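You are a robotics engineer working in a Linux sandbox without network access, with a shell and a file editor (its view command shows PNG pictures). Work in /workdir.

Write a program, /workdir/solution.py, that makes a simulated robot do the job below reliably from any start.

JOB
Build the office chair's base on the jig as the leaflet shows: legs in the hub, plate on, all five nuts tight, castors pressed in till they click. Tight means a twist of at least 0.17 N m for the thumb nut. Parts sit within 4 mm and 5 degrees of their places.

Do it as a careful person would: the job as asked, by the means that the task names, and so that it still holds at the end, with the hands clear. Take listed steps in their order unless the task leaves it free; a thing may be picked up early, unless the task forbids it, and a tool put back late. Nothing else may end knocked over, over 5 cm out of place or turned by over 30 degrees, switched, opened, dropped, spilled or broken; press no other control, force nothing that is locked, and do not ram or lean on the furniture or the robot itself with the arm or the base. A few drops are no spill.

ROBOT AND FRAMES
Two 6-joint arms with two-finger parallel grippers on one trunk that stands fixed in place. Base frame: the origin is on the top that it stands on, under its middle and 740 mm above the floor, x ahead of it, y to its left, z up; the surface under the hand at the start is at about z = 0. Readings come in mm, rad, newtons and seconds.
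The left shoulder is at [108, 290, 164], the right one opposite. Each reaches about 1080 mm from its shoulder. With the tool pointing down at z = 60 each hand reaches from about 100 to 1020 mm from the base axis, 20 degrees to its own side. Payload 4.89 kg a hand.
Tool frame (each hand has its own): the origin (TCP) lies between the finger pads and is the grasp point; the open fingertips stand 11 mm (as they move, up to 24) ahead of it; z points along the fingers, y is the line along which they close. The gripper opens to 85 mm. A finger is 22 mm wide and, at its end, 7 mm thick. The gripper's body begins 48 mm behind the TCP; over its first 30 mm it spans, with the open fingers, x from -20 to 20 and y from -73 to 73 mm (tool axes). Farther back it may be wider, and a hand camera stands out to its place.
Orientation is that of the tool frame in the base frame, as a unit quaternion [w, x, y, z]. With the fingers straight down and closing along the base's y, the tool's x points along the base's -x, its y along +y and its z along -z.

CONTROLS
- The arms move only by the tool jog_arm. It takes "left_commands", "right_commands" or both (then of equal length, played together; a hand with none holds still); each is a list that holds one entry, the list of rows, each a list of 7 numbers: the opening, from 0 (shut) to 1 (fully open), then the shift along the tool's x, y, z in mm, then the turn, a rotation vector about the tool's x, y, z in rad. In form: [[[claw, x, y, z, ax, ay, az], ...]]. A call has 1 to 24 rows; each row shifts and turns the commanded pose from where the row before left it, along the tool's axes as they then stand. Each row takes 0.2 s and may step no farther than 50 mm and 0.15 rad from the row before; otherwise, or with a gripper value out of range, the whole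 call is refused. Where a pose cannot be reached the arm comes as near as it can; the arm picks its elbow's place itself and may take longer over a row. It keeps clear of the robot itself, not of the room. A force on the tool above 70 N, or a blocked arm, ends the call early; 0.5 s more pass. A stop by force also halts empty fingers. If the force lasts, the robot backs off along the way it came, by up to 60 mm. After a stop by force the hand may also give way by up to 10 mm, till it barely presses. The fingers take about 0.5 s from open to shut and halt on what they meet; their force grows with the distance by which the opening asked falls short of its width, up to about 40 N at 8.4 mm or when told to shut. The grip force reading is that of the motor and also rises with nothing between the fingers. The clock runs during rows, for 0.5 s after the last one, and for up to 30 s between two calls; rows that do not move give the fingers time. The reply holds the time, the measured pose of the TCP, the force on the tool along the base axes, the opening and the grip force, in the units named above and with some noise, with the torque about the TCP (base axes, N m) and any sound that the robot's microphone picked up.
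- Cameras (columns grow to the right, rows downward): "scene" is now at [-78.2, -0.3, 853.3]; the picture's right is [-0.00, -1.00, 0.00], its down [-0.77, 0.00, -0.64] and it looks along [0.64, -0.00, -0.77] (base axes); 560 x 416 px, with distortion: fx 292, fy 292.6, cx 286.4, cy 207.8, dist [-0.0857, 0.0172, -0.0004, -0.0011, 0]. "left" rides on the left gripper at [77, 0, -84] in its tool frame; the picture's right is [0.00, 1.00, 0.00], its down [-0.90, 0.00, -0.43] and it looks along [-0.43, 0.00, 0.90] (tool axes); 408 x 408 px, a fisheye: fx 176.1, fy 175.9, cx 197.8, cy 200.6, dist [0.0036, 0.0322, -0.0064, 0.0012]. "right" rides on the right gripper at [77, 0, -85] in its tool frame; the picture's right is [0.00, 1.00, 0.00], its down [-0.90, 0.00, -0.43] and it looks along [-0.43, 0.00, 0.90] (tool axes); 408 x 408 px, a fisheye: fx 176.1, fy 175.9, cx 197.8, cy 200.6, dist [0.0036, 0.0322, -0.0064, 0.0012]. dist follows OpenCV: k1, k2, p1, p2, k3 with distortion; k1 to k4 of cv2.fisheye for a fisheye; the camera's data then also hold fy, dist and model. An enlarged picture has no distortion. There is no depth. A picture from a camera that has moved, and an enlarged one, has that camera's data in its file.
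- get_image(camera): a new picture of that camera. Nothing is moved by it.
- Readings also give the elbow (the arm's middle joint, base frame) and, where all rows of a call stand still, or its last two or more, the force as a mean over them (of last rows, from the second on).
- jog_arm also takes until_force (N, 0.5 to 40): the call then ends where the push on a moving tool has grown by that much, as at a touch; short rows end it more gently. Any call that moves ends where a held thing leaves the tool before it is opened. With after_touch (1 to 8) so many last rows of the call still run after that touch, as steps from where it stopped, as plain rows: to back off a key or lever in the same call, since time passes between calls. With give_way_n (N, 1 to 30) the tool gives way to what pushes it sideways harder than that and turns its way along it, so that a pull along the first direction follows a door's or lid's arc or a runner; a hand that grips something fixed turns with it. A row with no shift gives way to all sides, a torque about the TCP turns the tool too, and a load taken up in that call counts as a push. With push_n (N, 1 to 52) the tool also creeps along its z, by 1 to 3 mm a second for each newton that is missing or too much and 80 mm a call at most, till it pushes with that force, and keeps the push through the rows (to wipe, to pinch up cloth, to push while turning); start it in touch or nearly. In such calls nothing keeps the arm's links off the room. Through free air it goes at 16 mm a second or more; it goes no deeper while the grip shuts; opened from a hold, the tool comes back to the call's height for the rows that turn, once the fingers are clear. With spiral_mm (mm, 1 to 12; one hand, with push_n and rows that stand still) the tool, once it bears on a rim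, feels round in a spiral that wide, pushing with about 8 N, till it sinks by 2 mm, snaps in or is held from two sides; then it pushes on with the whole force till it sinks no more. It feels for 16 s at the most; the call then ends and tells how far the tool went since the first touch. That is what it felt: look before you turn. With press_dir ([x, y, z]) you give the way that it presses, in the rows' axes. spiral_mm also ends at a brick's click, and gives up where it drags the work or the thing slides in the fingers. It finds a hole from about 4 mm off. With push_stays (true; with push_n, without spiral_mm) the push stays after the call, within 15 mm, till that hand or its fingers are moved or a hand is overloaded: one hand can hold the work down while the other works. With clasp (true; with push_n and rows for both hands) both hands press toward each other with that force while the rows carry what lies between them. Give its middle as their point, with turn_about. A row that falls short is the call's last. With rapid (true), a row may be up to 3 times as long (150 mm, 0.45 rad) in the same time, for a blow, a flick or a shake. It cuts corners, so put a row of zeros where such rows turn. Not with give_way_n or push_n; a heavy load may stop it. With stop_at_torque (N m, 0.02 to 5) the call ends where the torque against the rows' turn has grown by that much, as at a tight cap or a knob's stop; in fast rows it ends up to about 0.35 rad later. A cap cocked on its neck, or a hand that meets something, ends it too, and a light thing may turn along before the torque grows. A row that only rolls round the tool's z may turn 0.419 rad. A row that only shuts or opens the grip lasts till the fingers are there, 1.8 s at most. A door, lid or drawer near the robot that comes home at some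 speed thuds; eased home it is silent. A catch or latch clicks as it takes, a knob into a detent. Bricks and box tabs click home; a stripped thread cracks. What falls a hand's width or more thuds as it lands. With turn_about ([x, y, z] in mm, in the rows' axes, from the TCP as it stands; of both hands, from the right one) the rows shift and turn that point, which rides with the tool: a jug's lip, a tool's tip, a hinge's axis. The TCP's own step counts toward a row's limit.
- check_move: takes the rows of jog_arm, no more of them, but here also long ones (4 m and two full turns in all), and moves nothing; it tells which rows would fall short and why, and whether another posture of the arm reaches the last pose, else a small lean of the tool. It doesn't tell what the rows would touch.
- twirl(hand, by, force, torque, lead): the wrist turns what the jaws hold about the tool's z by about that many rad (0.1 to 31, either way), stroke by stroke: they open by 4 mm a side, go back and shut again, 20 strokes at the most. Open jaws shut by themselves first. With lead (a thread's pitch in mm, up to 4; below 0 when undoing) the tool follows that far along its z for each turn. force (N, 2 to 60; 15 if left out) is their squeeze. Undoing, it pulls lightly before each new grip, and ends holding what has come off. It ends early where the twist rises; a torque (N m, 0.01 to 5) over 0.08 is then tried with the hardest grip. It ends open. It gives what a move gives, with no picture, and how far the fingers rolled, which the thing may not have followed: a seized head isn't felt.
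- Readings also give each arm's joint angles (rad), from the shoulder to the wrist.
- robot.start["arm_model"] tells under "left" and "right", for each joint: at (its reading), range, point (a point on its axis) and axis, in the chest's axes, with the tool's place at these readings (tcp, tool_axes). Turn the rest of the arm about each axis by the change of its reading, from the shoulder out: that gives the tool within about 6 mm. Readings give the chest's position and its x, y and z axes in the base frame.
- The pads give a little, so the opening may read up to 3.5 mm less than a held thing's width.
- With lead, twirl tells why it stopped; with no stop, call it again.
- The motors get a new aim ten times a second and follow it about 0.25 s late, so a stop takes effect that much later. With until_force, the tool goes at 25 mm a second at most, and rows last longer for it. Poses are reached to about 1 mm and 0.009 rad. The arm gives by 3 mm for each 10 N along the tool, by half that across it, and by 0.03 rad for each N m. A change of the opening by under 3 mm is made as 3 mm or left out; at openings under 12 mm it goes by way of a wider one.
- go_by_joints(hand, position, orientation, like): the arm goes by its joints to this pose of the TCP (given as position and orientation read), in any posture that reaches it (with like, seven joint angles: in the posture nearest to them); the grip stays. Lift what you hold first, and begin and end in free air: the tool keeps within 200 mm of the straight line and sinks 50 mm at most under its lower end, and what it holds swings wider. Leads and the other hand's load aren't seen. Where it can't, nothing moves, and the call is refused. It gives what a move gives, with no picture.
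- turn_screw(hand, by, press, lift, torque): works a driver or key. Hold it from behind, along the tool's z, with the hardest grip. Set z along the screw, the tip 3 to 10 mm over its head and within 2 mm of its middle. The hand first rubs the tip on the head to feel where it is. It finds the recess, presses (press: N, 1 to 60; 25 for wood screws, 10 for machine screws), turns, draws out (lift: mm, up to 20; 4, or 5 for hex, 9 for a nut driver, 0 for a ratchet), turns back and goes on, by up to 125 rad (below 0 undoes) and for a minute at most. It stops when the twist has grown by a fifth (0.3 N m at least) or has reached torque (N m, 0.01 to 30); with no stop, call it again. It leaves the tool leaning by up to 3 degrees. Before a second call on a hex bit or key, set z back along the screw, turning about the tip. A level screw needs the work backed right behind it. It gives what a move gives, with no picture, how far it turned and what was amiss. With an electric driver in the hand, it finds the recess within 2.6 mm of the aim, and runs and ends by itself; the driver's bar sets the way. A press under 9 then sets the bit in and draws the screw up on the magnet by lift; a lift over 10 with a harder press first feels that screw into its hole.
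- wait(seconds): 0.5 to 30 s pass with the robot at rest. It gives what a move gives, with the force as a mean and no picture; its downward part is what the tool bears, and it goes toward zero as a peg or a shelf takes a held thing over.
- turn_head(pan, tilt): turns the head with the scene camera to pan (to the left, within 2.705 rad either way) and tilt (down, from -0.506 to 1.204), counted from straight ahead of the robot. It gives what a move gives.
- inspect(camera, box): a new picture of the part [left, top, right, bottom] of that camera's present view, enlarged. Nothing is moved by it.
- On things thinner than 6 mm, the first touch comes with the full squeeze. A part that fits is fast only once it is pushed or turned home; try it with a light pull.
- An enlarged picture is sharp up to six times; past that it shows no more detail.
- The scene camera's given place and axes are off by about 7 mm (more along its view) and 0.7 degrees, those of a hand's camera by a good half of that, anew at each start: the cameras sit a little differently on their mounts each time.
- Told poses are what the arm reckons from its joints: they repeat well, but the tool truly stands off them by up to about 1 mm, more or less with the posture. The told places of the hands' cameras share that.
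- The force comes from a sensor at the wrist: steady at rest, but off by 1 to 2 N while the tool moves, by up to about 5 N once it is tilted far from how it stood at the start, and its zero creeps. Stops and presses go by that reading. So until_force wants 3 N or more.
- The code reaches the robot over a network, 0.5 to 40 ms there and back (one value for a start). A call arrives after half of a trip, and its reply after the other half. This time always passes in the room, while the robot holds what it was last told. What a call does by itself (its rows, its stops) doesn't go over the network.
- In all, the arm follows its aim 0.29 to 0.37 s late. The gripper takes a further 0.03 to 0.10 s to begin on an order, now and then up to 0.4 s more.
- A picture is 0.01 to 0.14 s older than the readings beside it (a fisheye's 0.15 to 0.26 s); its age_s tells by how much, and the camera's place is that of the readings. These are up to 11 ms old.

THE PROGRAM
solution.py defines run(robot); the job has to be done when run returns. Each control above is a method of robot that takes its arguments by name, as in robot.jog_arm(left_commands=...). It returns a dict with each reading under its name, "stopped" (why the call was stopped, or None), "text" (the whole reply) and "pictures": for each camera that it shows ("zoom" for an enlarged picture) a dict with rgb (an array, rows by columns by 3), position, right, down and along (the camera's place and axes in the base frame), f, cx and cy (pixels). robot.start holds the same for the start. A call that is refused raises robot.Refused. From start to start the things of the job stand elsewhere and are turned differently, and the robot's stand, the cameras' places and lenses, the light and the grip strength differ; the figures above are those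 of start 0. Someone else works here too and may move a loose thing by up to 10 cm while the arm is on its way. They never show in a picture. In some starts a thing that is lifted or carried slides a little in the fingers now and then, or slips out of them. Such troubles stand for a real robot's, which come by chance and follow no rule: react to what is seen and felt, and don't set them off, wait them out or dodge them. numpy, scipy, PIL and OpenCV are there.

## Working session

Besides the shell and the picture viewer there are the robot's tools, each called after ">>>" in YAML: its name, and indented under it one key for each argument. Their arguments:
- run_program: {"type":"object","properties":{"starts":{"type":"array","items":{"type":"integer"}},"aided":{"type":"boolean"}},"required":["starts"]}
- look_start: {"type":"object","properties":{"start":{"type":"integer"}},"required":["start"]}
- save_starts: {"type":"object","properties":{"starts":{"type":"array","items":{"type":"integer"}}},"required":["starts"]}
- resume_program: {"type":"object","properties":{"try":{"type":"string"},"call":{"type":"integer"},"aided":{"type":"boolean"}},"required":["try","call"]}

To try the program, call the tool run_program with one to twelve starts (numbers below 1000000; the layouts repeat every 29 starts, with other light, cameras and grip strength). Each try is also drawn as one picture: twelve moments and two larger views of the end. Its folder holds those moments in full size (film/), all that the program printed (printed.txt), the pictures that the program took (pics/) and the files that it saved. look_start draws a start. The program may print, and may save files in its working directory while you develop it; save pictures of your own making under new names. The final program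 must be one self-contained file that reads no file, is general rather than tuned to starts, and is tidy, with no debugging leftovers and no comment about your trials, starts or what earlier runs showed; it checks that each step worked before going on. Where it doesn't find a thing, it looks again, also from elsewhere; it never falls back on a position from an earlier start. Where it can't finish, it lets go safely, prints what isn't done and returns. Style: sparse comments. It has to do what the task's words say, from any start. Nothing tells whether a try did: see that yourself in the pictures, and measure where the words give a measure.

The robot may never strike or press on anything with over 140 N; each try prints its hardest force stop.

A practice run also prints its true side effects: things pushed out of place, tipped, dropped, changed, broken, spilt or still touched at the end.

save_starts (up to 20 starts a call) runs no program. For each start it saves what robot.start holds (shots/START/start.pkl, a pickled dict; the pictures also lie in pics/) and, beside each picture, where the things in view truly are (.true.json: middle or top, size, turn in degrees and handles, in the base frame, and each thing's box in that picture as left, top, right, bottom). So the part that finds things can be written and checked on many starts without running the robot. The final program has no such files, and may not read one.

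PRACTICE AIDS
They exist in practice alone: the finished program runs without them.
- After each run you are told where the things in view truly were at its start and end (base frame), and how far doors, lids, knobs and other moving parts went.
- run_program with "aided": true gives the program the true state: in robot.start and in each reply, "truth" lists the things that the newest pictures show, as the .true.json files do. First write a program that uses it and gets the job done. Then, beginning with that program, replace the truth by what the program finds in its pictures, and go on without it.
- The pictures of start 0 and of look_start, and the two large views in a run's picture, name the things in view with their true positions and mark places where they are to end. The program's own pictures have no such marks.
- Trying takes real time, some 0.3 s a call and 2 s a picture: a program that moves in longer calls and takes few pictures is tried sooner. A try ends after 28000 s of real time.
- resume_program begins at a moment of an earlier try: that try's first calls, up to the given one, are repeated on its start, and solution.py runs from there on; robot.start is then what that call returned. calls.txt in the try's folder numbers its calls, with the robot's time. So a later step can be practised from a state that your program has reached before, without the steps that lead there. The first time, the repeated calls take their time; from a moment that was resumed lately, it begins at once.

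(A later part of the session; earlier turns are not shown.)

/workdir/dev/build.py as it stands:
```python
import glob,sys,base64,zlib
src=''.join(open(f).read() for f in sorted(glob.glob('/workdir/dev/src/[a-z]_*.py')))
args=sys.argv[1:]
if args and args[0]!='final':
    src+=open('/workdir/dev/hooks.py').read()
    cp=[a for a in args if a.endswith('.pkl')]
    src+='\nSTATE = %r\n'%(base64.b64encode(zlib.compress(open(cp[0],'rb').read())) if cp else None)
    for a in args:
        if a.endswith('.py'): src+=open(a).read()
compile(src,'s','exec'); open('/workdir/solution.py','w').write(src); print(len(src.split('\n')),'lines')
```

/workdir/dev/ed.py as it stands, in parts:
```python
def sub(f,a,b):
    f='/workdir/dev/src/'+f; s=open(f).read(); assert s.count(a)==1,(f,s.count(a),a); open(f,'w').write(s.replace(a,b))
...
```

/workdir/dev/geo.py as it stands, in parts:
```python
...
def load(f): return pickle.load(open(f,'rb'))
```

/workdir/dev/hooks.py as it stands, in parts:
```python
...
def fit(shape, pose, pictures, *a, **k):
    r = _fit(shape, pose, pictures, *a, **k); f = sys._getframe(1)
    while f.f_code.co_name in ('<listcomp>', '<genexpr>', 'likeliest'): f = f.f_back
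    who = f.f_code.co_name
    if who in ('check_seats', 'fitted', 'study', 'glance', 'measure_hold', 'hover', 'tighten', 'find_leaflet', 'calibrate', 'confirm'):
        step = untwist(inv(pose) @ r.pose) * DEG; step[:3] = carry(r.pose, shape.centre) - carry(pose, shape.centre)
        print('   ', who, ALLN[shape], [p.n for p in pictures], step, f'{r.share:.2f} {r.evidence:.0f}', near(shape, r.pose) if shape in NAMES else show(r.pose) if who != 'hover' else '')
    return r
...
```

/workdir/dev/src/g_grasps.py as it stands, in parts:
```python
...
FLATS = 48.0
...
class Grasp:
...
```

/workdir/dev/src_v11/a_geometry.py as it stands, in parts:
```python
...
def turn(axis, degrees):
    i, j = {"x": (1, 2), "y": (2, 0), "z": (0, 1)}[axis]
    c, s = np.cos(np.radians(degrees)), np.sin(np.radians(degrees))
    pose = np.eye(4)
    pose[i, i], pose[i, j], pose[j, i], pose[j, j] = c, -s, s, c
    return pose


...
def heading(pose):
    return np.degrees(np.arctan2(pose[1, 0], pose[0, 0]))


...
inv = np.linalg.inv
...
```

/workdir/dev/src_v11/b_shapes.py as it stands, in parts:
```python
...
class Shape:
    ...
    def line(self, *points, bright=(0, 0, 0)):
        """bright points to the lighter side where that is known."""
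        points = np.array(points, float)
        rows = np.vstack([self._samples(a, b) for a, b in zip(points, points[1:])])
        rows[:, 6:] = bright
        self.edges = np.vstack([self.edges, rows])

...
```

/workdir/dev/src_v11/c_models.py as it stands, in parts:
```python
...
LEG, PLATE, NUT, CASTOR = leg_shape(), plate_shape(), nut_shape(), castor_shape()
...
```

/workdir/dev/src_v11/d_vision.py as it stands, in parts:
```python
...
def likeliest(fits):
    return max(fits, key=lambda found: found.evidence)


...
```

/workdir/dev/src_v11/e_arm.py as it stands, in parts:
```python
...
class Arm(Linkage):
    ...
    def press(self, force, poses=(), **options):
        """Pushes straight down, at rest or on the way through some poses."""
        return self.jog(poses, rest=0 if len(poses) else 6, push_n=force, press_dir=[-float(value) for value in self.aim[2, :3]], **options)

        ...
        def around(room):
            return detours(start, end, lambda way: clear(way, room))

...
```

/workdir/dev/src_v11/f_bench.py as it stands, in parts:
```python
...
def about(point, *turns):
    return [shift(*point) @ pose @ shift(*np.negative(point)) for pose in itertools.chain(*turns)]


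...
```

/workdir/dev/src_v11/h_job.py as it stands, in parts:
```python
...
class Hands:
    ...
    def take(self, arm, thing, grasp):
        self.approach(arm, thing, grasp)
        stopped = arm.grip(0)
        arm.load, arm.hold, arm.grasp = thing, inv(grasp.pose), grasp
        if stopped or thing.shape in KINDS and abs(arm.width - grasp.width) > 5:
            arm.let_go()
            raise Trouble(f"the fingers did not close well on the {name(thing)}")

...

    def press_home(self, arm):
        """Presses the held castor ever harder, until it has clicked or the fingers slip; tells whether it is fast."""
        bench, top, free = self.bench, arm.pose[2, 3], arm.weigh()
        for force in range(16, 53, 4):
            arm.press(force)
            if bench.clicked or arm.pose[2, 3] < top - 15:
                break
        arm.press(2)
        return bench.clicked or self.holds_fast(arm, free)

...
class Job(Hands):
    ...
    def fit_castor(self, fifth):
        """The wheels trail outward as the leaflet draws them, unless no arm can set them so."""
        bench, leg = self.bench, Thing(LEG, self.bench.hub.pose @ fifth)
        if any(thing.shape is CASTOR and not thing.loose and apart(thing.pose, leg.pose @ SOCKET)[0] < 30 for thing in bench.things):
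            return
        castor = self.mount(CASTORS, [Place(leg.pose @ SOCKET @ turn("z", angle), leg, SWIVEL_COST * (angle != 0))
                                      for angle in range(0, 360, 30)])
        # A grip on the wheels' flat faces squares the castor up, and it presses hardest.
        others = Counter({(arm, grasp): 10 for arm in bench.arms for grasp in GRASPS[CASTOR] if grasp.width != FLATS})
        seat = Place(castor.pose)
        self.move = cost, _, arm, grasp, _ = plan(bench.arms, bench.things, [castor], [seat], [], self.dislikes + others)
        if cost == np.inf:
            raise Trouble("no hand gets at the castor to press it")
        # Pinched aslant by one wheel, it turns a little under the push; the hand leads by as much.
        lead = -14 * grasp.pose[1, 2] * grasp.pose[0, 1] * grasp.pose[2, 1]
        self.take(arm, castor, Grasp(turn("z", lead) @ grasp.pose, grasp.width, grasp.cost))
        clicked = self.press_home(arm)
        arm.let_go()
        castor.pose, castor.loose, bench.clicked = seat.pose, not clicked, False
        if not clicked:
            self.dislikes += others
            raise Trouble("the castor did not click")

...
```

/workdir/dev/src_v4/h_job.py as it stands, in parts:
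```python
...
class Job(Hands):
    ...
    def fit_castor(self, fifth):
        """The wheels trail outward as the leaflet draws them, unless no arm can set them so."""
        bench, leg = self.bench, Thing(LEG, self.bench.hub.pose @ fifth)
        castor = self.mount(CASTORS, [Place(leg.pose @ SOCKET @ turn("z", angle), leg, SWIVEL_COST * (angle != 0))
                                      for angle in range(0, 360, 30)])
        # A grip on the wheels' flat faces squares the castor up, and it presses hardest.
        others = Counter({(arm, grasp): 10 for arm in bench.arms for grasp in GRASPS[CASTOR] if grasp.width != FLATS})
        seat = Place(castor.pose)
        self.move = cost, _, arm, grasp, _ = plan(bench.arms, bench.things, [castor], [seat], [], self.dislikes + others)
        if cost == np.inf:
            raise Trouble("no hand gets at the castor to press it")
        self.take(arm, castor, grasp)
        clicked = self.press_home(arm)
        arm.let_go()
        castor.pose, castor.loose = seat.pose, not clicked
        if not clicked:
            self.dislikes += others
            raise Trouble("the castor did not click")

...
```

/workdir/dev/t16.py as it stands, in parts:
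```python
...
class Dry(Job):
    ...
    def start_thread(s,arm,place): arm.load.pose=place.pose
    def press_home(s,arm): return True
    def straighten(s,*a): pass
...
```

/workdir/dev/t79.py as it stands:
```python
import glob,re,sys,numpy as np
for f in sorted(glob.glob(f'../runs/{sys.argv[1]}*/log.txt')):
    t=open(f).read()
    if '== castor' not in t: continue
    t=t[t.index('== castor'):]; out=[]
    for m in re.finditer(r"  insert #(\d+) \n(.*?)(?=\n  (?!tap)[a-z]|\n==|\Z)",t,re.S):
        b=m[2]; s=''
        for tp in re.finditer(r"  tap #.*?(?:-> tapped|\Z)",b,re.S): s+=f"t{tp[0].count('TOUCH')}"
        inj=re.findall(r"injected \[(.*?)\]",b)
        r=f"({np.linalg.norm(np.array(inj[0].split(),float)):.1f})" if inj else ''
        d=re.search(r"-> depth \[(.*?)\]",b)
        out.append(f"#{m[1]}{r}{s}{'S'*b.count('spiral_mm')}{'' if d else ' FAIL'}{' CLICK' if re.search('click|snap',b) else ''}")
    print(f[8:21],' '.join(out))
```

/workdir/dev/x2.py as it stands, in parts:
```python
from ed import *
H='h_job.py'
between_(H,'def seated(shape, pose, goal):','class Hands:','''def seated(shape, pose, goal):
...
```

```bash
cd /workdir/dev && cat > p86.py <<'EOF'
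from ed import *
sub('h_job.py','''    def press_home(self, arm):
''','''    def line_up(self, arm, seat):
        """Swivels the held castor back to the seat's heading, from which a pinch on its rim turns it."""
        picture, scenery = arm.picture(arm.load.centre, CASTOR.radius + 12), self.bench.around(arm.load)
        pose, share, _ = likeliest(fit(CASTOR, seat @ turn("z", angle), [picture], (1.5, 1.5, 1.5, 1, 1, 5), (3, 1.5, 0.8), scenery, seat)
                                   for angle in (-6, 0, 6))
        angle = heading(inv(pose) @ seat)
        if share > 0.55 and abs(angle) > 1:
            arm.line(about(pose[:3, 3], [turn("z", angle)])[0] @ arm.aim, rest=2)

    def press_home(self, arm, seat):
''')
sub('h_job.py','''        for force in range(16, 53, 4):
            arm.press(force)
''','''        for force in range(16, 53, 4):
            if arm.grasp.width != FLATS:
                self.line_up(arm, seat)
            arm.press(force)
''')
sub('h_job.py','''        # Pinched aslant by one wheel, it turns a little under the push; the hand leads by as much.
        lead = -14 * grasp.pose[1, 2] * grasp.pose[0, 1] * grasp.pose[2, 1]
        self.take(arm, castor, Grasp(turn("z", lead) @ grasp.pose, grasp.width, grasp.cost))
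        clicked = self.press_home(arm)
''','''        self.take(arm, castor, grasp)
        clicked = self.press_home(arm, seat.pose)
''')
EOF
PYTHONPATH=. python3 p86.py; sed -i 's/def press_home(s,arm): return True/def press_home(s,arm,seat): return True/' t16.py
sed -i "s/'find_leaflet', 'calibrate', 'confirm')/'line_up', 'calibrate', 'confirm')/" hooks.py; python3 build.py dev
```

```text
2074 lines
```

>>> run_program:
  starts: [62,63,64,65,67,71,74,75,77,78,83,61]
  aided: true

```text
start 62: the program ran to its end; ended at 2109 s after 660 calls; force stops 0; side effects: none; picture: runs/058_start62/film.png
truly, at the start (base frame, mm): base leg middle [840.0, -406.0, 17.0], turned 90.0 degrees; base leg middle [760.0, -406.0, 17.0], turned 90.0 degrees; base leg middle [680.0, -406.0, 17.0], turned 90.0 degrees; base leg middle [600.0, -406.0, 17.0], turned 90.0 degrees; base leg middle [520.0, -406.0, 17.0], turned 90.0 degrees; clamp plate middle [898.0, 506.0, 9.0], turned 75.0 degrees; twin-wheel castor middle [924.0, 172.0, 24.0], turned 83.0 degrees; thumb nut middle [677.0, 390.0, 11.0], turned 164.0 degrees; twin-wheel castor middle [742.0, 469.0, 24.0], turned 103.0 degrees; thumb nut middle [569.0, 274.0, 11.0], turned 95.0 degrees; twin-wheel castor middle [815.0, 290.0, 24.0], turned 48.0 degrees; thumb nut middle [512.0, 185.0, 11.0], turned -160.0 degrees; twin-wheel castor middle [350.0, 299.0, 24.0], turned -127.0 degrees; thumb nut middle [961.0, 274.0, 11.0], turned -106.0 degrees; twin-wheel castor middle [463.0, 457.0, 24.0], turned 4.0 degrees; thumb nut middle [616.0, 209.0, 11.0], turned -125.0 degrees
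truly, at the end (base frame, mm): base leg middle [764.0, -151.0, 51.0], turned -71.0 degrees; base leg middle [590.0, -96.0, 51.0], turned -144.0 degrees; base leg middle [591.0, 86.0, 51.0], turned 144.0 degrees; base leg middle [869.0, -6.0, 51.0], turned 0.0 degrees; base leg middle [763.0, 141.0, 51.0], turned 72.0 degrees; clamp plate middle [715.0, -4.0, 71.0], turned 18.0 degrees; twin-wheel castor middle [496.0, 156.0, 102.0], turned 144.0 degrees; thumb nut middle [658.0, -5.0, 76.0], turned -133.0 degrees; twin-wheel castor middle [987.0, -7.0, 102.0], turned -1.0 degrees; thumb nut middle [761.0, 28.0, 76.0], turned -128.0 degrees; twin-wheel castor middle [800.0, 253.0, 102.0], turned 72.0 degrees; thumb nut middle [761.0, -39.0, 75.0], turned -161.0 degrees; twin-wheel castor middle [495.0, -166.0, 102.0], turned -144.0 degrees; thumb nut middle [697.0, 49.0, 76.0], turned -169.0 degrees; twin-wheel castor middle [802.0, -263.0, 102.0], turned -72.0 degrees; thumb nut middle [697.0, -59.0, 75.0], turned -22.0 degrees
The base is built.

start 63: the program ran to its end; ended at 2074 s after 640 calls; force stops 0; side effects: none; picture: runs/058_start63/film.png
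truly, at the start (base frame, mm): base leg middle [790.0, -456.0, 17.0], turned 90.0 degrees; base leg middle [710.0, -456.0, 17.0], turned 90.0 degrees; base leg middle [630.0, -456.0, 17.0], turned 90.0 degrees; base leg middle [550.0, -456.0, 17.0], turned 90.0 degrees; base leg middle [470.0, -456.0, 17.0], turned 90.0 degrees; clamp plate middle [840.0, 441.0, 9.0], turned 81.0 degrees; twin-wheel castor middle [885.0, 120.0, 24.0], turned 106.0 degrees; thumb nut middle [878.0, 228.0, 11.0], turned 12.0 degrees; twin-wheel castor middle [668.0, 227.0, 24.0], turned 96.0 degrees; thumb nut middle [477.0, 373.0, 11.0], turned -9.0 degrees; twin-wheel castor middle [333.0, 333.0, 24.0], turned 157.0 degrees; thumb nut middle [434.0, 129.0, 11.0], turned -89.0 degrees; twin-wheel castor middle [385.0, 212.0, 24.0], turned 129.0 degrees; thumb nut middle [519.0, 222.0, 11.0], turned 151.0 degrees; twin-wheel castor middle [682.0, 527.0, 24.0], turned -90.0 degrees; thumb nut middle [545.0, 347.0, 11.0], turned -129.0 degrees
truly, at the end (base frame, mm): base leg middle [712.0, -202.0, 51.0], turned -72.0 degrees; base leg middle [540.0, 35.0, 51.0], turned 144.0 degrees; base leg middle [713.0, 93.0, 51.0], turned 72.0 degrees; base leg middle [819.0, -56.0, 51.0], turned 0.0 degrees; base leg middle [539.0, -144.0, 51.0], turned -145.0 degrees; clamp plate middle [666.0, -56.0, 71.0], turned 90.0 degrees; twin-wheel castor middle [445.0, 105.0, 102.0], turned 144.0 degrees; thumb nut middle [647.0, -1.0, 76.0], turned 28.0 degrees; twin-wheel castor middle [749.0, 205.0, 102.0], turned 72.0 degrees; thumb nut middle [711.0, -21.0, 76.0], turned -99.0 degrees; twin-wheel castor middle [937.0, -56.0, 102.0], turned 1.0 degrees; thumb nut middle [647.0, -109.0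, 76.0], turned -147.0 degrees; twin-wheel castor middle [749.0, -314.0, 102.0], turned -72.0 degrees; thumb nut middle [608.0, -55.0, 76.0], turned -2.0 degrees; twin-wheel castor middle [443.0, -213.0, 102.0], turned -144.0 degrees; thumb nut middle [711.0, -89.0, 76.0], turned -45.0 degrees
The base is built.

start 64: the program ran to its end; ended at 2174 s after 658 calls; force stops 0; side effects: none; picture: runs/058_start64/film.png
truly, at the start (base frame, mm): base leg middle [890.0, -406.0, 17.0], turned 90.0 degrees; base leg middle [810.0, -406.0, 17.0], turned 90.0 degrees; base leg middle [730.0, -406.0, 17.0], turned 90.0 degrees; base leg middle [650.0, -406.0, 17.0], turned 90.0 degrees; base leg middle [570.0, -406.0, 17.0], turned 90.0 degrees; clamp plate middle [929.0, 548.0, 9.0], turned 165.0 degrees; twin-wheel castor middle [999.0, 286.0, 24.0], turned -80.0 degrees; thumb nut middle [762.0, 535.0, 11.0], turned -161.0 degrees; twin-wheel castor middle [888.0, 247.0, 24.0], turned 56.0 degrees; thumb nut middle [711.0, 502.0, 11.0], turned 157.0 degrees; twin-wheel castor middle [570.0, 213.0, 24.0], turned 167.0 degrees; thumb nut middle [428.0, 279.0, 11.0], turned 47.0 degrees; twin-wheel castor middle [685.0, 423.0, 24.0], turned 11.0 degrees; thumb nut middle [559.0, 391.0, 11.0], turned 119.0 degrees; twin-wheel castor middle [456.0, 396.0, 24.0], turned 136.0 degrees; thumb nut middle [716.0, 259.0, 11.0], turned 147.0 degrees
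truly, at the end (base frame, mm): base leg middle [919.0, -6.0, 51.0], turned 0.0 degrees; base leg middle [813.0, -151.0, 51.0], turned -72.0 degrees; base leg middle [640.0, -95.0, 51.0], turned -144.0 degrees; base leg middle [640.0, 85.0, 51.0], turned 145.0 degrees; base leg middle [813.0, 141.0, 51.0], turned 72.0 degrees; clamp plate middle [766.0, -5.0, 71.0], turned -126.0 degrees; twin-wheel castor middle [849.0, 254.0, 102.0], turned 72.0 degrees; thumb nut middle [747.0, 49.0, 76.0], turned 74.0 degrees; twin-wheel castor middle [849.0, -264.0, 102.0], turned -72.0 degrees; thumb nut middle [747.0, -59.0, 76.0], turned -146.0 degrees; twin-wheel castor middle [544.0, -165.0, 102.0], turned -144.0 degrees; thumb nut middle [708.0, -5.0, 76.0], turned 149.0 degrees; twin-wheel castor middle [543.0, 153.0, 102.0], turned 144.0 degrees; thumb nut middle [811.0, -39.0, 76.0], turned 114.0 degrees; twin-wheel castor middle [1037.0, -6.0, 102.0], turned 0.0 degrees; thumb nut middle [811.0, 29.0, 76.0], turned 88.0 degrees
The base is built.

start 65: the program ran to its end; ended at 2357 s after 745 calls; force stops 0; side effects: none; picture: runs/058_start65/film.png
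truly, at the start (base frame, mm): base leg middle [890.0, -406.0, 17.0], turned 90.0 degrees; base leg middle [810.0, -406.0, 17.0], turned 90.0 degrees; base leg middle [730.0, -406.0, 17.0], turned 90.0 degrees; base leg middle [650.0, -406.0, 17.0], turned 90.0 degrees; base leg middle [570.0, -406.0, 17.0], turned 90.0 degrees; clamp plate middle [950.0, 518.0, 9.0], turned 160.0 degrees; twin-wheel castor middle [933.0, 180.0, 24.0], turned 60.0 degrees; thumb nut middle [616.0, 438.0, 11.0], turned 172.0 degrees; twin-wheel castor middle [953.0, 283.0, 24.0], turned -155.0 degrees; thumb nut middle [438.0, 293.0, 11.0], turned -120.0 degrees; twin-wheel castor middle [641.0, 208.0, 24.0], turned -164.0 degrees; thumb nut middle [979.0, 379.0, 11.0], turned 106.0 degrees; twin-wheel castor middle [710.0, 463.0, 24.0], turned -148.0 degrees; thumb nut middle [494.0, 471.0, 11.0], turned 153.0 degrees; twin-wheel castor middle [724.0, 583.0, 24.0], turned 126.0 degrees; thumb nut middle [715.0, 258.0, 11.0], turned 135.0 degrees
truly, at the end (base frame, mm): base leg middle [814.0, -151.0, 51.0], turned -72.0 degrees; base leg middle [640.0, -95.0, 51.0], turned -145.0 degrees; base leg middle [641.0, 85.0, 51.0], turned 144.0 degrees; base leg middle [919.0, -5.0, 51.0], turned 0.0 degrees; base leg middle [813.0, 141.0, 51.0], turned 72.0 degrees; clamp plate middle [765.0, -6.0, 71.0], turned 90.0 degrees; twin-wheel castor middle [545.0, 155.0, 102.0], turned 144.0 degrees; thumb nut middle [811.0, -39.0, 76.0], turned -113.0 degrees; twin-wheel castor middle [544.0, -163.0, 102.0], turned -144.0 degrees; thumb nut middle [747.0, 49.0, 76.0], turned 52.0 degrees; twin-wheel castor middle [1037.0, -6.0, 102.0], turned -1.0 degrees; thumb nut middle [747.0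, -59.0, 76.0], turned -139.0 degrees; twin-wheel castor middle [850.0, 253.0, 102.0], turned 72.0 degrees; thumb nut middle [708.0, -5.0, 76.0], turned 56.0 degrees; twin-wheel castor middle [851.0, -263.0, 102.0], turned -72.0 degrees; thumb nut middle [811.0, 28.0, 76.0], turned 9.0 degrees
The base is built.

start 67: the program ran to its end; ended at 2025 s after 625 calls; force stops 0; side effects: none; picture: runs/058_start67/film.png
truly, at the start (base frame, mm): base leg middle [840.0, -356.0, 17.0], turned 90.0 degrees; base leg middle [760.0, -356.0, 17.0], turned 90.0 degrees; base leg middle [680.0, -356.0, 17.0], turned 90.0 degrees; base leg middle [600.0, -356.0, 17.0], turned 90.0 degrees; base leg middle [520.0, -356.0, 17.0], turned 90.0 degrees; clamp plate middle [805.0, 553.0, 9.0], turned -43.0 degrees; twin-wheel castor middle [776.0, 327.0, 24.0], turned 118.0 degrees; thumb nut middle [477.0, 268.0, 11.0], turned -68.0 degrees; twin-wheel castor middle [533.0, 436.0, 24.0], turned 54.0 degrees; thumb nut middle [631.0, 498.0, 11.0], turned 28.0 degrees; twin-wheel castor middle [850.0, 317.0, 24.0], turned 123.0 degrees; thumb nut middle [649.0, 566.0, 11.0], turned 26.0 degrees; twin-wheel castor middle [409.0, 523.0, 24.0], turned -141.0 degrees; thumb nut middle [437.0, 335.0, 11.0], turned -139.0 degrees; twin-wheel castor middle [628.0, 285.0, 24.0], turned 52.0 degrees; thumb nut middle [717.0, 327.0, 11.0], turned -147.0 degrees
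truly, at the end (base frame, mm): base leg middle [764.0, -101.0, 51.0], turned -71.0 degrees; base leg middle [591.0, 136.0, 51.0], turned 144.0 degrees; base leg middle [869.0, 45.0, 51.0], turned 0.0 degrees; base leg middle [591.0, -46.0, 51.0], turned -144.0 degrees; base leg middle [763.0, 191.0, 51.0], turned 72.0 degrees; clamp plate middle [714.0, 45.0, 71.0], turned -54.0 degrees; twin-wheel castor middle [987.0, 45.0, 102.0], turned -1.0 degrees; thumb nut middle [658.0, 45.0, 76.0], turned 180.0 degrees; twin-wheel castor middle [495.0, 205.0, 102.0], turned 144.0 degrees; thumb nut middle [761.0, 11.0, 76.0], turned -131.0 degrees; twin-wheel castor middle [799.0, 304.0, 102.0], turned 72.0 degrees; thumb nut middle [697.0, 99.0, 76.0], turned 158.0 degrees; twin-wheel castor middle [802.0, -213.0, 102.0], turned -72.0 degrees; thumb nut middle [697.0, -9.0, 76.0], turned -133.0 degrees; twin-wheel castor middle [496.0, -116.0, 102.0], turned -143.0 degrees; thumb nut middle [761.0, 79.0, 76.0], turned 99.0 degrees
The base is built.

start 71: the program ran to its end; ended at 2281 s after 712 calls; force stops 0; side effects: none; picture: runs/058_start71/film.png
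truly, at the start (base frame, mm): base leg middle [740.0, -506.0, 17.0], turned 90.0 degrees; base leg middle [660.0, -506.0, 17.0], turned 90.0 degrees; base leg middle [580.0, -506.0, 17.0], turned 90.0 degrees; base leg middle [500.0, -506.0, 17.0], turned 90.0 degrees; base leg middle [420.0, -506.0, 17.0], turned 90.0 degrees; clamp plate middle [750.0, 401.0, 9.0], turned -171.0 degrees; twin-wheel castor middle [625.0, 164.0, 24.0], turned 67.0 degrees; thumb nut middle [847.0, 238.0, 11.0], turned 9.0 degrees; twin-wheel castor middle [759.0, 133.0, 24.0], turned 23.0 degrees; thumb nut middle [588.0, 391.0, 11.0], turned 121.0 degrees; twin-wheel castor middle [262.0, 342.0, 24.0], turned -136.0 degrees; thumb nut middle [312.0, 183.0, 11.0], turned 48.0 degrees; twin-wheel castor middle [458.0, 92.0, 24.0], turned -144.0 degrees; thumb nut middle [377.0, 166.0, 11.0], turned -57.0 degrees; twin-wheel castor middle [449.0, 404.0, 24.0], turned -4.0 degrees; thumb nut middle [449.0, 281.0, 11.0], turned 124.0 degrees
truly, at the end (base frame, mm): base leg middle [663.0, -252.0, 51.0], turned -72.0 degrees; base leg middle [491.0, -196.0, 51.0], turned -144.0 degrees; base leg middle [769.0, -106.0, 51.0], turned -1.0 degrees; base leg middle [491.0, -14.0, 51.0], turned 143.0 degrees; base leg middle [663.0, 41.0, 51.0], turned 72.0 degrees; clamp plate middle [614.0, -105.0, 71.0], turned 162.0 degrees; twin-wheel castor middle [700.0, 153.0, 102.0], turned 72.0 degrees; thumb nut middle [597.0, -51.0, 76.0], turned -151.0 degrees; twin-wheel castor middle [396.0, 57.0, 102.0], turned 144.0 degrees; thumb nut middle [558.0, -105.0, 76.0], turned 82.0 degrees; twin-wheel castor middle [395.0, -265.0, 102.0], turned -144.0 degrees; thumb nut middle [597.0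, -159.0, 76.0], turned -59.0 degrees; twin-wheel castor middle [700.0, -364.0, 102.0], turned -72.0 degrees; thumb nut middle [661.0, -72.0, 76.0], turned 46.0 degrees; twin-wheel castor middle [887.0, -107.0, 102.0], turned -1.0 degrees; thumb nut middle [661.0, -139.0, 76.0], turned 115.0 degrees
thumb nut 5: the thumb nut is no longer where it was
The base is built.

start 74: the program ran to its end; ended at 2117 s after 679 calls; force stops 0; side effects: none; picture: runs/058_start74/film.png
truly, at the start (base frame, mm): base leg middle [790.0, -406.0, 17.0], turned 90.0 degrees; base leg middle [710.0, -406.0, 17.0], turned 90.0 degrees; base leg middle [630.0, -406.0, 17.0], turned 90.0 degrees; base leg middle [550.0, -406.0, 17.0], turned 90.0 degrees; base leg middle [470.0, -406.0, 17.0], turned 90.0 degrees; clamp plate middle [807.0, 505.0, 9.0], turned 47.0 degrees; twin-wheel castor middle [874.0, 126.0, 24.0], turned 61.0 degrees; thumb nut middle [385.0, 570.0, 11.0], turned -63.0 degrees; twin-wheel castor middle [822.0, 420.0, 25.0], turned -19.0 degrees; thumb nut middle [451.0, 411.0, 11.0], turned -5.0 degrees; twin-wheel castor middle [622.0, 421.0, 24.0], turned 88.0 degrees; thumb nut middle [650.0, 517.0, 11.0], turned -124.0 degrees; twin-wheel castor middle [592.0, 261.0, 24.0], turned -144.0 degrees; thumb nut middle [345.0, 278.0, 11.0], turned 166.0 degrees; twin-wheel castor middle [458.0, 194.0, 24.0], turned -56.0 degrees; thumb nut middle [523.0, 465.0, 11.0], turned 66.0 degrees
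truly, at the end (base frame, mm): base leg middle [539.0, -95.0, 51.0], turned -145.0 degrees; base leg middle [712.0, -152.0, 51.0], turned -72.0 degrees; base leg middle [819.0, -5.0, 51.0], turned 0.0 degrees; base leg middle [713.0, 141.0, 51.0], turned 72.0 degrees; base leg middle [541.0, 85.0, 51.0], turned 144.0 degrees; clamp plate middle [664.0, -5.0, 71.0], turned 18.0 degrees; twin-wheel castor middle [445.0, 155.0, 102.0], turned 144.0 degrees; thumb nut middle [711.0, -39.0, 76.0], turned -64.0 degrees; twin-wheel castor middle [749.0, 254.0, 102.0], turned 72.0 degrees; thumb nut middle [711.0, 28.0, 76.0], turned 171.0 degrees; twin-wheel castor middle [443.0, -163.0, 102.0], turned -145.0 degrees; thumb nut middle [647.0, 49.0, 76.0], turned -60.0 degrees; twin-wheel castor middle [937.0, -5.0, 102.0], turned 0.0 degrees; thumb nut middle [647.0, -59.0, 76.0], turned -13.0 degrees; twin-wheel castor middle [748.0, -264.0, 102.0], turned -72.0 degrees; thumb nut middle [608.0, -5.0, 76.0], turned -131.0 degrees
clamp plate: the left hand has lost its load
The base is built.

start 75: the simulator could not run this start; take another

start 77: the program ran to its end; ended at 2230 s after 716 calls; force stops 0; side effects: none; picture: runs/058_start77/film.png
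truly, at the start (base frame, mm): base leg middle [840.0, -306.0, 17.0], turned 90.0 degrees; base leg middle [760.0, -306.0, 17.0], turned 90.0 degrees; base leg middle [680.0, -306.0, 17.0], turned 90.0 degrees; base leg middle [600.0, -306.0, 17.0], turned 90.0 degrees; base leg middle [520.0, -306.0, 17.0], turned 90.0 degrees; clamp plate middle [872.0, 642.0, 9.0], turned 86.0 degrees; twin-wheel castor middle [945.0, 444.0, 24.0], turned 123.0 degrees; thumb nut middle [826.0, 337.0, 11.0], turned 28.0 degrees; twin-wheel castor middle [935.0, 320.0, 24.0], turned -43.0 degrees; thumb nut middle [575.0, 604.0, 11.0], turned 150.0 degrees; twin-wheel castor middle [665.0, 497.0, 24.0], turned -92.0 degrees; thumb nut middle [612.0, 682.0, 11.0], turned 120.0 degrees; twin-wheel castor middle [476.0, 331.0, 24.0], turned 131.0 degrees; thumb nut middle [547.0, 511.0, 11.0], turned -38.0 degrees; twin-wheel castor middle [410.0, 433.0, 24.0], turned 48.0 degrees; thumb nut middle [576.0, 333.0, 11.0], turned -103.0 degrees
truly, at the end (base frame, mm): base leg middle [589.0, 184.0, 51.0], turned 145.0 degrees; base leg middle [870.0, 95.0, 51.0], turned 0.0 degrees; base leg middle [763.0, -52.0, 51.0], turned -72.0 degrees; base leg middle [590.0, 3.0, 51.0], turned -144.0 degrees; base leg middle [763.0, 241.0, 51.0], turned 72.0 degrees; clamp plate middle [715.0, 96.0, 71.0], turned 18.0 degrees; twin-wheel castor middle [493.0, 253.0, 102.0], turned 144.0 degrees; thumb nut middle [761.0, 129.0, 76.0], turned -4.0 degrees; twin-wheel castor middle [800.0, 353.0, 102.0], turned 71.0 degrees; thumb nut middle [658.0, 95.0, 76.0], turned -123.0 degrees; twin-wheel castor middle [988.0, 94.0, 102.0], turned -1.0 degrees; thumb nut middle [697.0, 149.0, 76.0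], turned 117.0 degrees; twin-wheel castor middle [495.0, -67.0, 102.0], turned -144.0 degrees; thumb nut middle [697.0, 41.0, 76.0], turned -163.0 degrees; twin-wheel castor middle [800.0, -164.0, 102.0], turned -73.0 degrees; thumb nut middle [761.0, 61.0, 76.0], turned -2.0 degrees
The base is built.

start 78: the program ran to its end; ended at 2041 s after 651 calls; force stops 0; side effects: none; picture: runs/058_start78/film.png
truly, at the start (base frame, mm): base leg middle [790.0, -406.0, 17.0], turned 90.0 degrees; base leg middle [710.0, -406.0, 17.0], turned 90.0 degrees; base leg middle [630.0, -406.0, 17.0], turned 90.0 degrees; base leg middle [550.0, -406.0, 17.0], turned 90.0 degrees; base leg middle [470.0, -406.0, 17.0], turned 90.0 degrees; clamp plate middle [693.0, 483.0, 9.0], turned -177.0 degrees; twin-wheel castor middle [885.0, 342.0, 24.0], turned -113.0 degrees; thumb nut middle [439.0, 478.0, 11.0], turned 8.0 degrees; twin-wheel castor middle [902.0, 170.0, 24.0], turned 21.0 degrees; thumb nut middle [364.0, 322.0, 11.0], turned -117.0 degrees; twin-wheel castor middle [777.0, 268.0, 24.0], turned -99.0 degrees; thumb nut middle [521.0, 268.0, 11.0], turned 24.0 degrees; twin-wheel castor middle [452.0, 547.0, 24.0], turned 73.0 degrees; thumb nut middle [565.0, 419.0, 11.0], turned -140.0 degrees; twin-wheel castor middle [409.0, 400.0, 24.0], turned -127.0 degrees; thumb nut middle [455.0, 215.0, 11.0], turned 124.0 degrees
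truly, at the end (base frame, mm): base leg middle [540.0, -95.0, 51.0], turned -144.0 degrees; base leg middle [819.0, -5.0, 51.0], turned 0.0 degrees; base leg middle [539.0, 85.0, 51.0], turned 144.0 degrees; base leg middle [712.0, 142.0, 51.0], turned 73.0 degrees; base leg middle [713.0, -151.0, 51.0], turned -72.0 degrees; clamp plate middle [665.0, -5.0, 71.0], turned -126.0 degrees; twin-wheel castor middle [937.0, -6.0, 102.0], turned -1.0 degrees; thumb nut middle [647.0, 49.0, 76.0], turned -160.0 degrees; twin-wheel castor middle [443.0, 154.0, 102.0], turned 144.0 degrees; thumb nut middle [647.0, -59.0, 75.0], turned 68.0 degrees; twin-wheel castor middle [747.0, 255.0, 102.0], turned 72.0 degrees; thumb nut middle [711.0, -39.0, 76.0], turned -116.0 degrees; twin-wheel castor middle [749.0, -264.0, 102.0], turned -72.0 degrees; thumb nut middle [608.0, -5.0, 76.0], turned 55.0 degrees; twin-wheel castor middle [443.0, -164.0, 102.0], turned -145.0 degrees; thumb nut middle [711.0, 29.0, 76.0], turned -131.0 degrees
leg 1: the castor is no longer where it was
The base is built.

start 83: the program ran to its end; ended at 2301 s after 727 calls; force stops 0; side effects: none; picture: runs/058_start83/film.png
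truly, at the start (base frame, mm): base leg middle [890.0, -406.0, 17.0], turned 90.0 degrees; base leg middle [810.0, -406.0, 17.0], turned 90.0 degrees; base leg middle [730.0, -406.0, 17.0], turned 90.0 degrees; base leg middle [650.0, -406.0, 17.0], turned 90.0 degrees; base leg middle [570.0, -406.0, 17.0], turned 90.0 degrees; clamp plate middle [902.0, 545.0, 9.0], turned -97.0 degrees; twin-wheel castor middle [957.0, 157.0, 24.0], turned -179.0 degrees; thumb nut middle [726.0, 251.0, 11.0], turned 51.0 degrees; twin-wheel castor middle [882.0, 273.0, 24.0], turned -131.0 degrees; thumb nut middle [638.0, 479.0, 11.0], turned -174.0 degrees; twin-wheel castor middle [871.0, 417.0, 24.0], turned 88.0 degrees; thumb nut middle [969.0, 339.0, 11.0], turned -10.0 degrees; twin-wheel castor middle [550.0, 470.0, 24.0], turned 50.0 degrees; thumb nut middle [627.0, 191.0, 11.0], turned 112.0 degrees; twin-wheel castor middle [420.0, 260.0, 24.0], turned -76.0 degrees; thumb nut middle [791.0, 556.0, 11.0], turned -5.0 degrees
truly, at the end (base frame, mm): base leg middle [641.0, 86.0, 51.0], turned 144.0 degrees; base leg middle [641.0, -97.0, 51.0], turned -143.0 degrees; base leg middle [813.0, -151.0, 51.0], turned -72.0 degrees; base leg middle [919.0, -7.0, 51.0], turned -1.0 degrees; base leg middle [813.0, 141.0, 51.0], turned 72.0 degrees; clamp plate middle [765.0, -6.0, 71.0], turned -126.0 degrees; twin-wheel castor middle [851.0, -263.0, 102.0], turned -72.0 degrees; thumb nut middle [708.0, -5.0, 76.0], turned 108.0 degrees; twin-wheel castor middle [851.0, 253.0, 102.0], turned 71.0 degrees; thumb nut middle [747.0, 49.0, 76.0], turned -66.0 degrees; twin-wheel castor middle [545.0, 155.0, 102.0], turned 143.0 degrees; thumb nut middle [747.0, -59.0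, 76.0], turned -21.0 degrees; twin-wheel castor middle [1037.0, -9.0, 102.0], turned -1.0 degrees; thumb nut middle [811.0, 28.0, 76.0], turned -109.0 degrees; twin-wheel castor middle [546.0, -167.0, 102.0], turned -144.0 degrees; thumb nut middle [811.0, -39.0, 76.0], turned 20.0 degrees
clamp plate: the clamp plate is no longer where it was
The base is built.

start 61: the program ran to its end; ended at 2237 s after 659 calls; force stops 0; side effects: none; picture: runs/058_start61/film.png
truly, at the start (base frame, mm): base leg middle [790.0, -356.0, 17.0], turned 90.0 degrees; base leg middle [710.0, -356.0, 17.0], turned 90.0 degrees; base leg middle [630.0, -356.0, 17.0], turned 90.0 degrees; base leg middle [550.0, -356.0, 17.0], turned 90.0 degrees; base leg middle [470.0, -356.0, 17.0], turned 90.0 degrees; clamp plate middle [795.0, 551.0, 9.0], turned 67.0 degrees; twin-wheel castor middle [558.0, 283.0, 24.0], turned 108.0 degrees; thumb nut middle [353.0, 467.0, 11.0], turned -148.0 degrees; twin-wheel castor middle [472.0, 461.0, 24.0], turned 115.0 degrees; thumb nut middle [361.0, 327.0, 11.0], turned -77.0 degrees; twin-wheel castor middle [676.0, 319.0, 24.0], turned 0.0 degrees; thumb nut middle [600.0, 631.0, 11.0], turned -106.0 degrees; twin-wheel castor middle [591.0, 520.0, 24.0], turned -86.0 degrees; thumb nut middle [930.0, 224.0, 11.0], turned -148.0 degrees; twin-wheel castor middle [558.0, 420.0, 24.0], turned -133.0 degrees; thumb nut middle [440.0, 572.0, 11.0], turned -11.0 degrees
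truly, at the end (base frame, mm): base leg middle [541.0, 136.0, 51.0], turned 144.0 degrees; base leg middle [713.0, 191.0, 51.0], turned 72.0 degrees; base leg middle [540.0, -46.0, 51.0], turned -144.0 degrees; base leg middle [819.0, 46.0, 51.0], turned 0.0 degrees; base leg middle [712.0, -102.0, 51.0], turned -72.0 degrees; clamp plate middle [664.0, 45.0, 71.0], turned 18.0 degrees; twin-wheel castor middle [750.0, 303.0, 102.0], turned 72.0 degrees; thumb nut middle [711.0, 11.0, 75.0], turned -159.0 degrees; twin-wheel castor middle [937.0, 46.0, 102.0], turned 0.0 degrees; thumb nut middle [711.0, 78.0, 76.0], turned -73.0 degrees; twin-wheel castor middle [445.0, 205.0, 102.0], turned 144.0 degrees; thumb nut middle [647.0, 99.0, 76.0], turned -80.0 degrees; twin-wheel castor middle [445.0, -116.0, 102.0], turned -144.0 degrees; thumb nut middle [647.0, -9.0, 76.0], turned -179.0 degrees; twin-wheel castor middle [748.0, -214.0, 102.0], turned -71.0 degrees; thumb nut middle [608.0, 45.0, 76.0], turned -37.0 degrees
thumb nut 5: the thumb nut is no longer where it was
The base is built.
```

```bash
cd /workdir/dev; ls; ls src; python3 build.py final; wc /workdir/solution.py; cp /workdir/solution.py final_v12.py; [ -d src_v12 ] || cp -r src src_v12; python3 t79.py 058 2>&1 | tail -60
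```

```text
build.py
cal.py
cal10L.npy
cal10R.npy
castlog.py
dry_new.txt
dry_new2.txt
dry_old.txt
e1.py
e10.py
e11.py
e12.py
e13.py
e14.py
e2.py
e3.py
e30.py
e31.py
e4.py
e40.py
e41.py
e42.py
e43.py
e5.py
e50.py
e6.py
e7.py
e8.py
e9.py
ed.py
exp80.py
exp81.py
f1.py
f2.py
f3.py
final_v10.py
geo.py
hooks.py
leaflets.pkl
leglog.py
lf.py
lib.py
mk_layouts.py
mont.py
notwirl.py
nutlog.py
o1.txt
o2.txt
p80.py
p81.py
p82.py
p83.py
p84.py
p85.py
p86.py
reclog.py
s1.py
s2.py
s3.py
s4.py
s5.py
shapes_fit.py
sideposes.pkl
src
src_v1
src_v10
src_v11
src_v2
src_v3
src_v4
src_v5
src_v6
src_v7
src_v8
src_v9
t1.py
t10.py
t11.py
t12.py
t13.py
t14.py
t15.py
t16.py
t17.py
t18.py
t19.py
t2.py
t20.py
t21.py
t22.py
t23.py
t24.py
t25.py
t26.py
t27.py
t28.py
t29.py
t3.py
t30.py
t31.py
t32.py
t33.py
t34.py
t35.py
t36.py
t37.py
t38.py
t39.py
t4.py
t40.py
t41.py
t42.py
t43.py
t5.py
t50.py
t51.py
t52.py
t53.py
t54.py
t55.py
t6.py
t60.py
t61.py
t62.py
t63.py
t64.py
t65.py
t7.py
t70.py
t71.py
t72.py
t73.py
t74.py
t75.py
t76.py
t77.py
t78.py
t79.py
t8.py
t80.py
t81.py
t82.py
t9.py
x0.py
x1.py
x2.py
x3.py
x4.py
x5.py
a_geometry.py
b_shapes.py
c_models.py
d_vision.py
e_arm.py
f_bench.py
g_grasps.py
h_job.py
1948 lines
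  1947  12504 102229 /workdir/solution.py
058_start61/l #433t0 #475t0 #524t0 #556t1 #620t0
058_start62/l #397t0 #435t0 #502t0 #551t0 #619t0
058_start63/l #391t0 #428t0 #479t0 #523t10 #604t0
058_start64/l #428t0 #464t0 #486t0 #522t0 #555t0 #603t0
058_start65/l #441t0 #478t3 #541t0 #571t17S #691t0
058_start67/l #428t0 #463t2 #519t0 #570t0 #603t0
058_start71/l #454t0 #493t0 #544t0 #610t0 #668t0
058_start74/l #443t5S #497t0 #549t2 #588t0 #652t0
058_start77/l #442t0 #477t0 #524t1 #590t9 #680t0
058_start78/l #415t0 #457t0 #504t0 #549t0 #612t0
058_start83/l #491t0 #511t0S #544t0 #592t0 #626t0 #672t0
```

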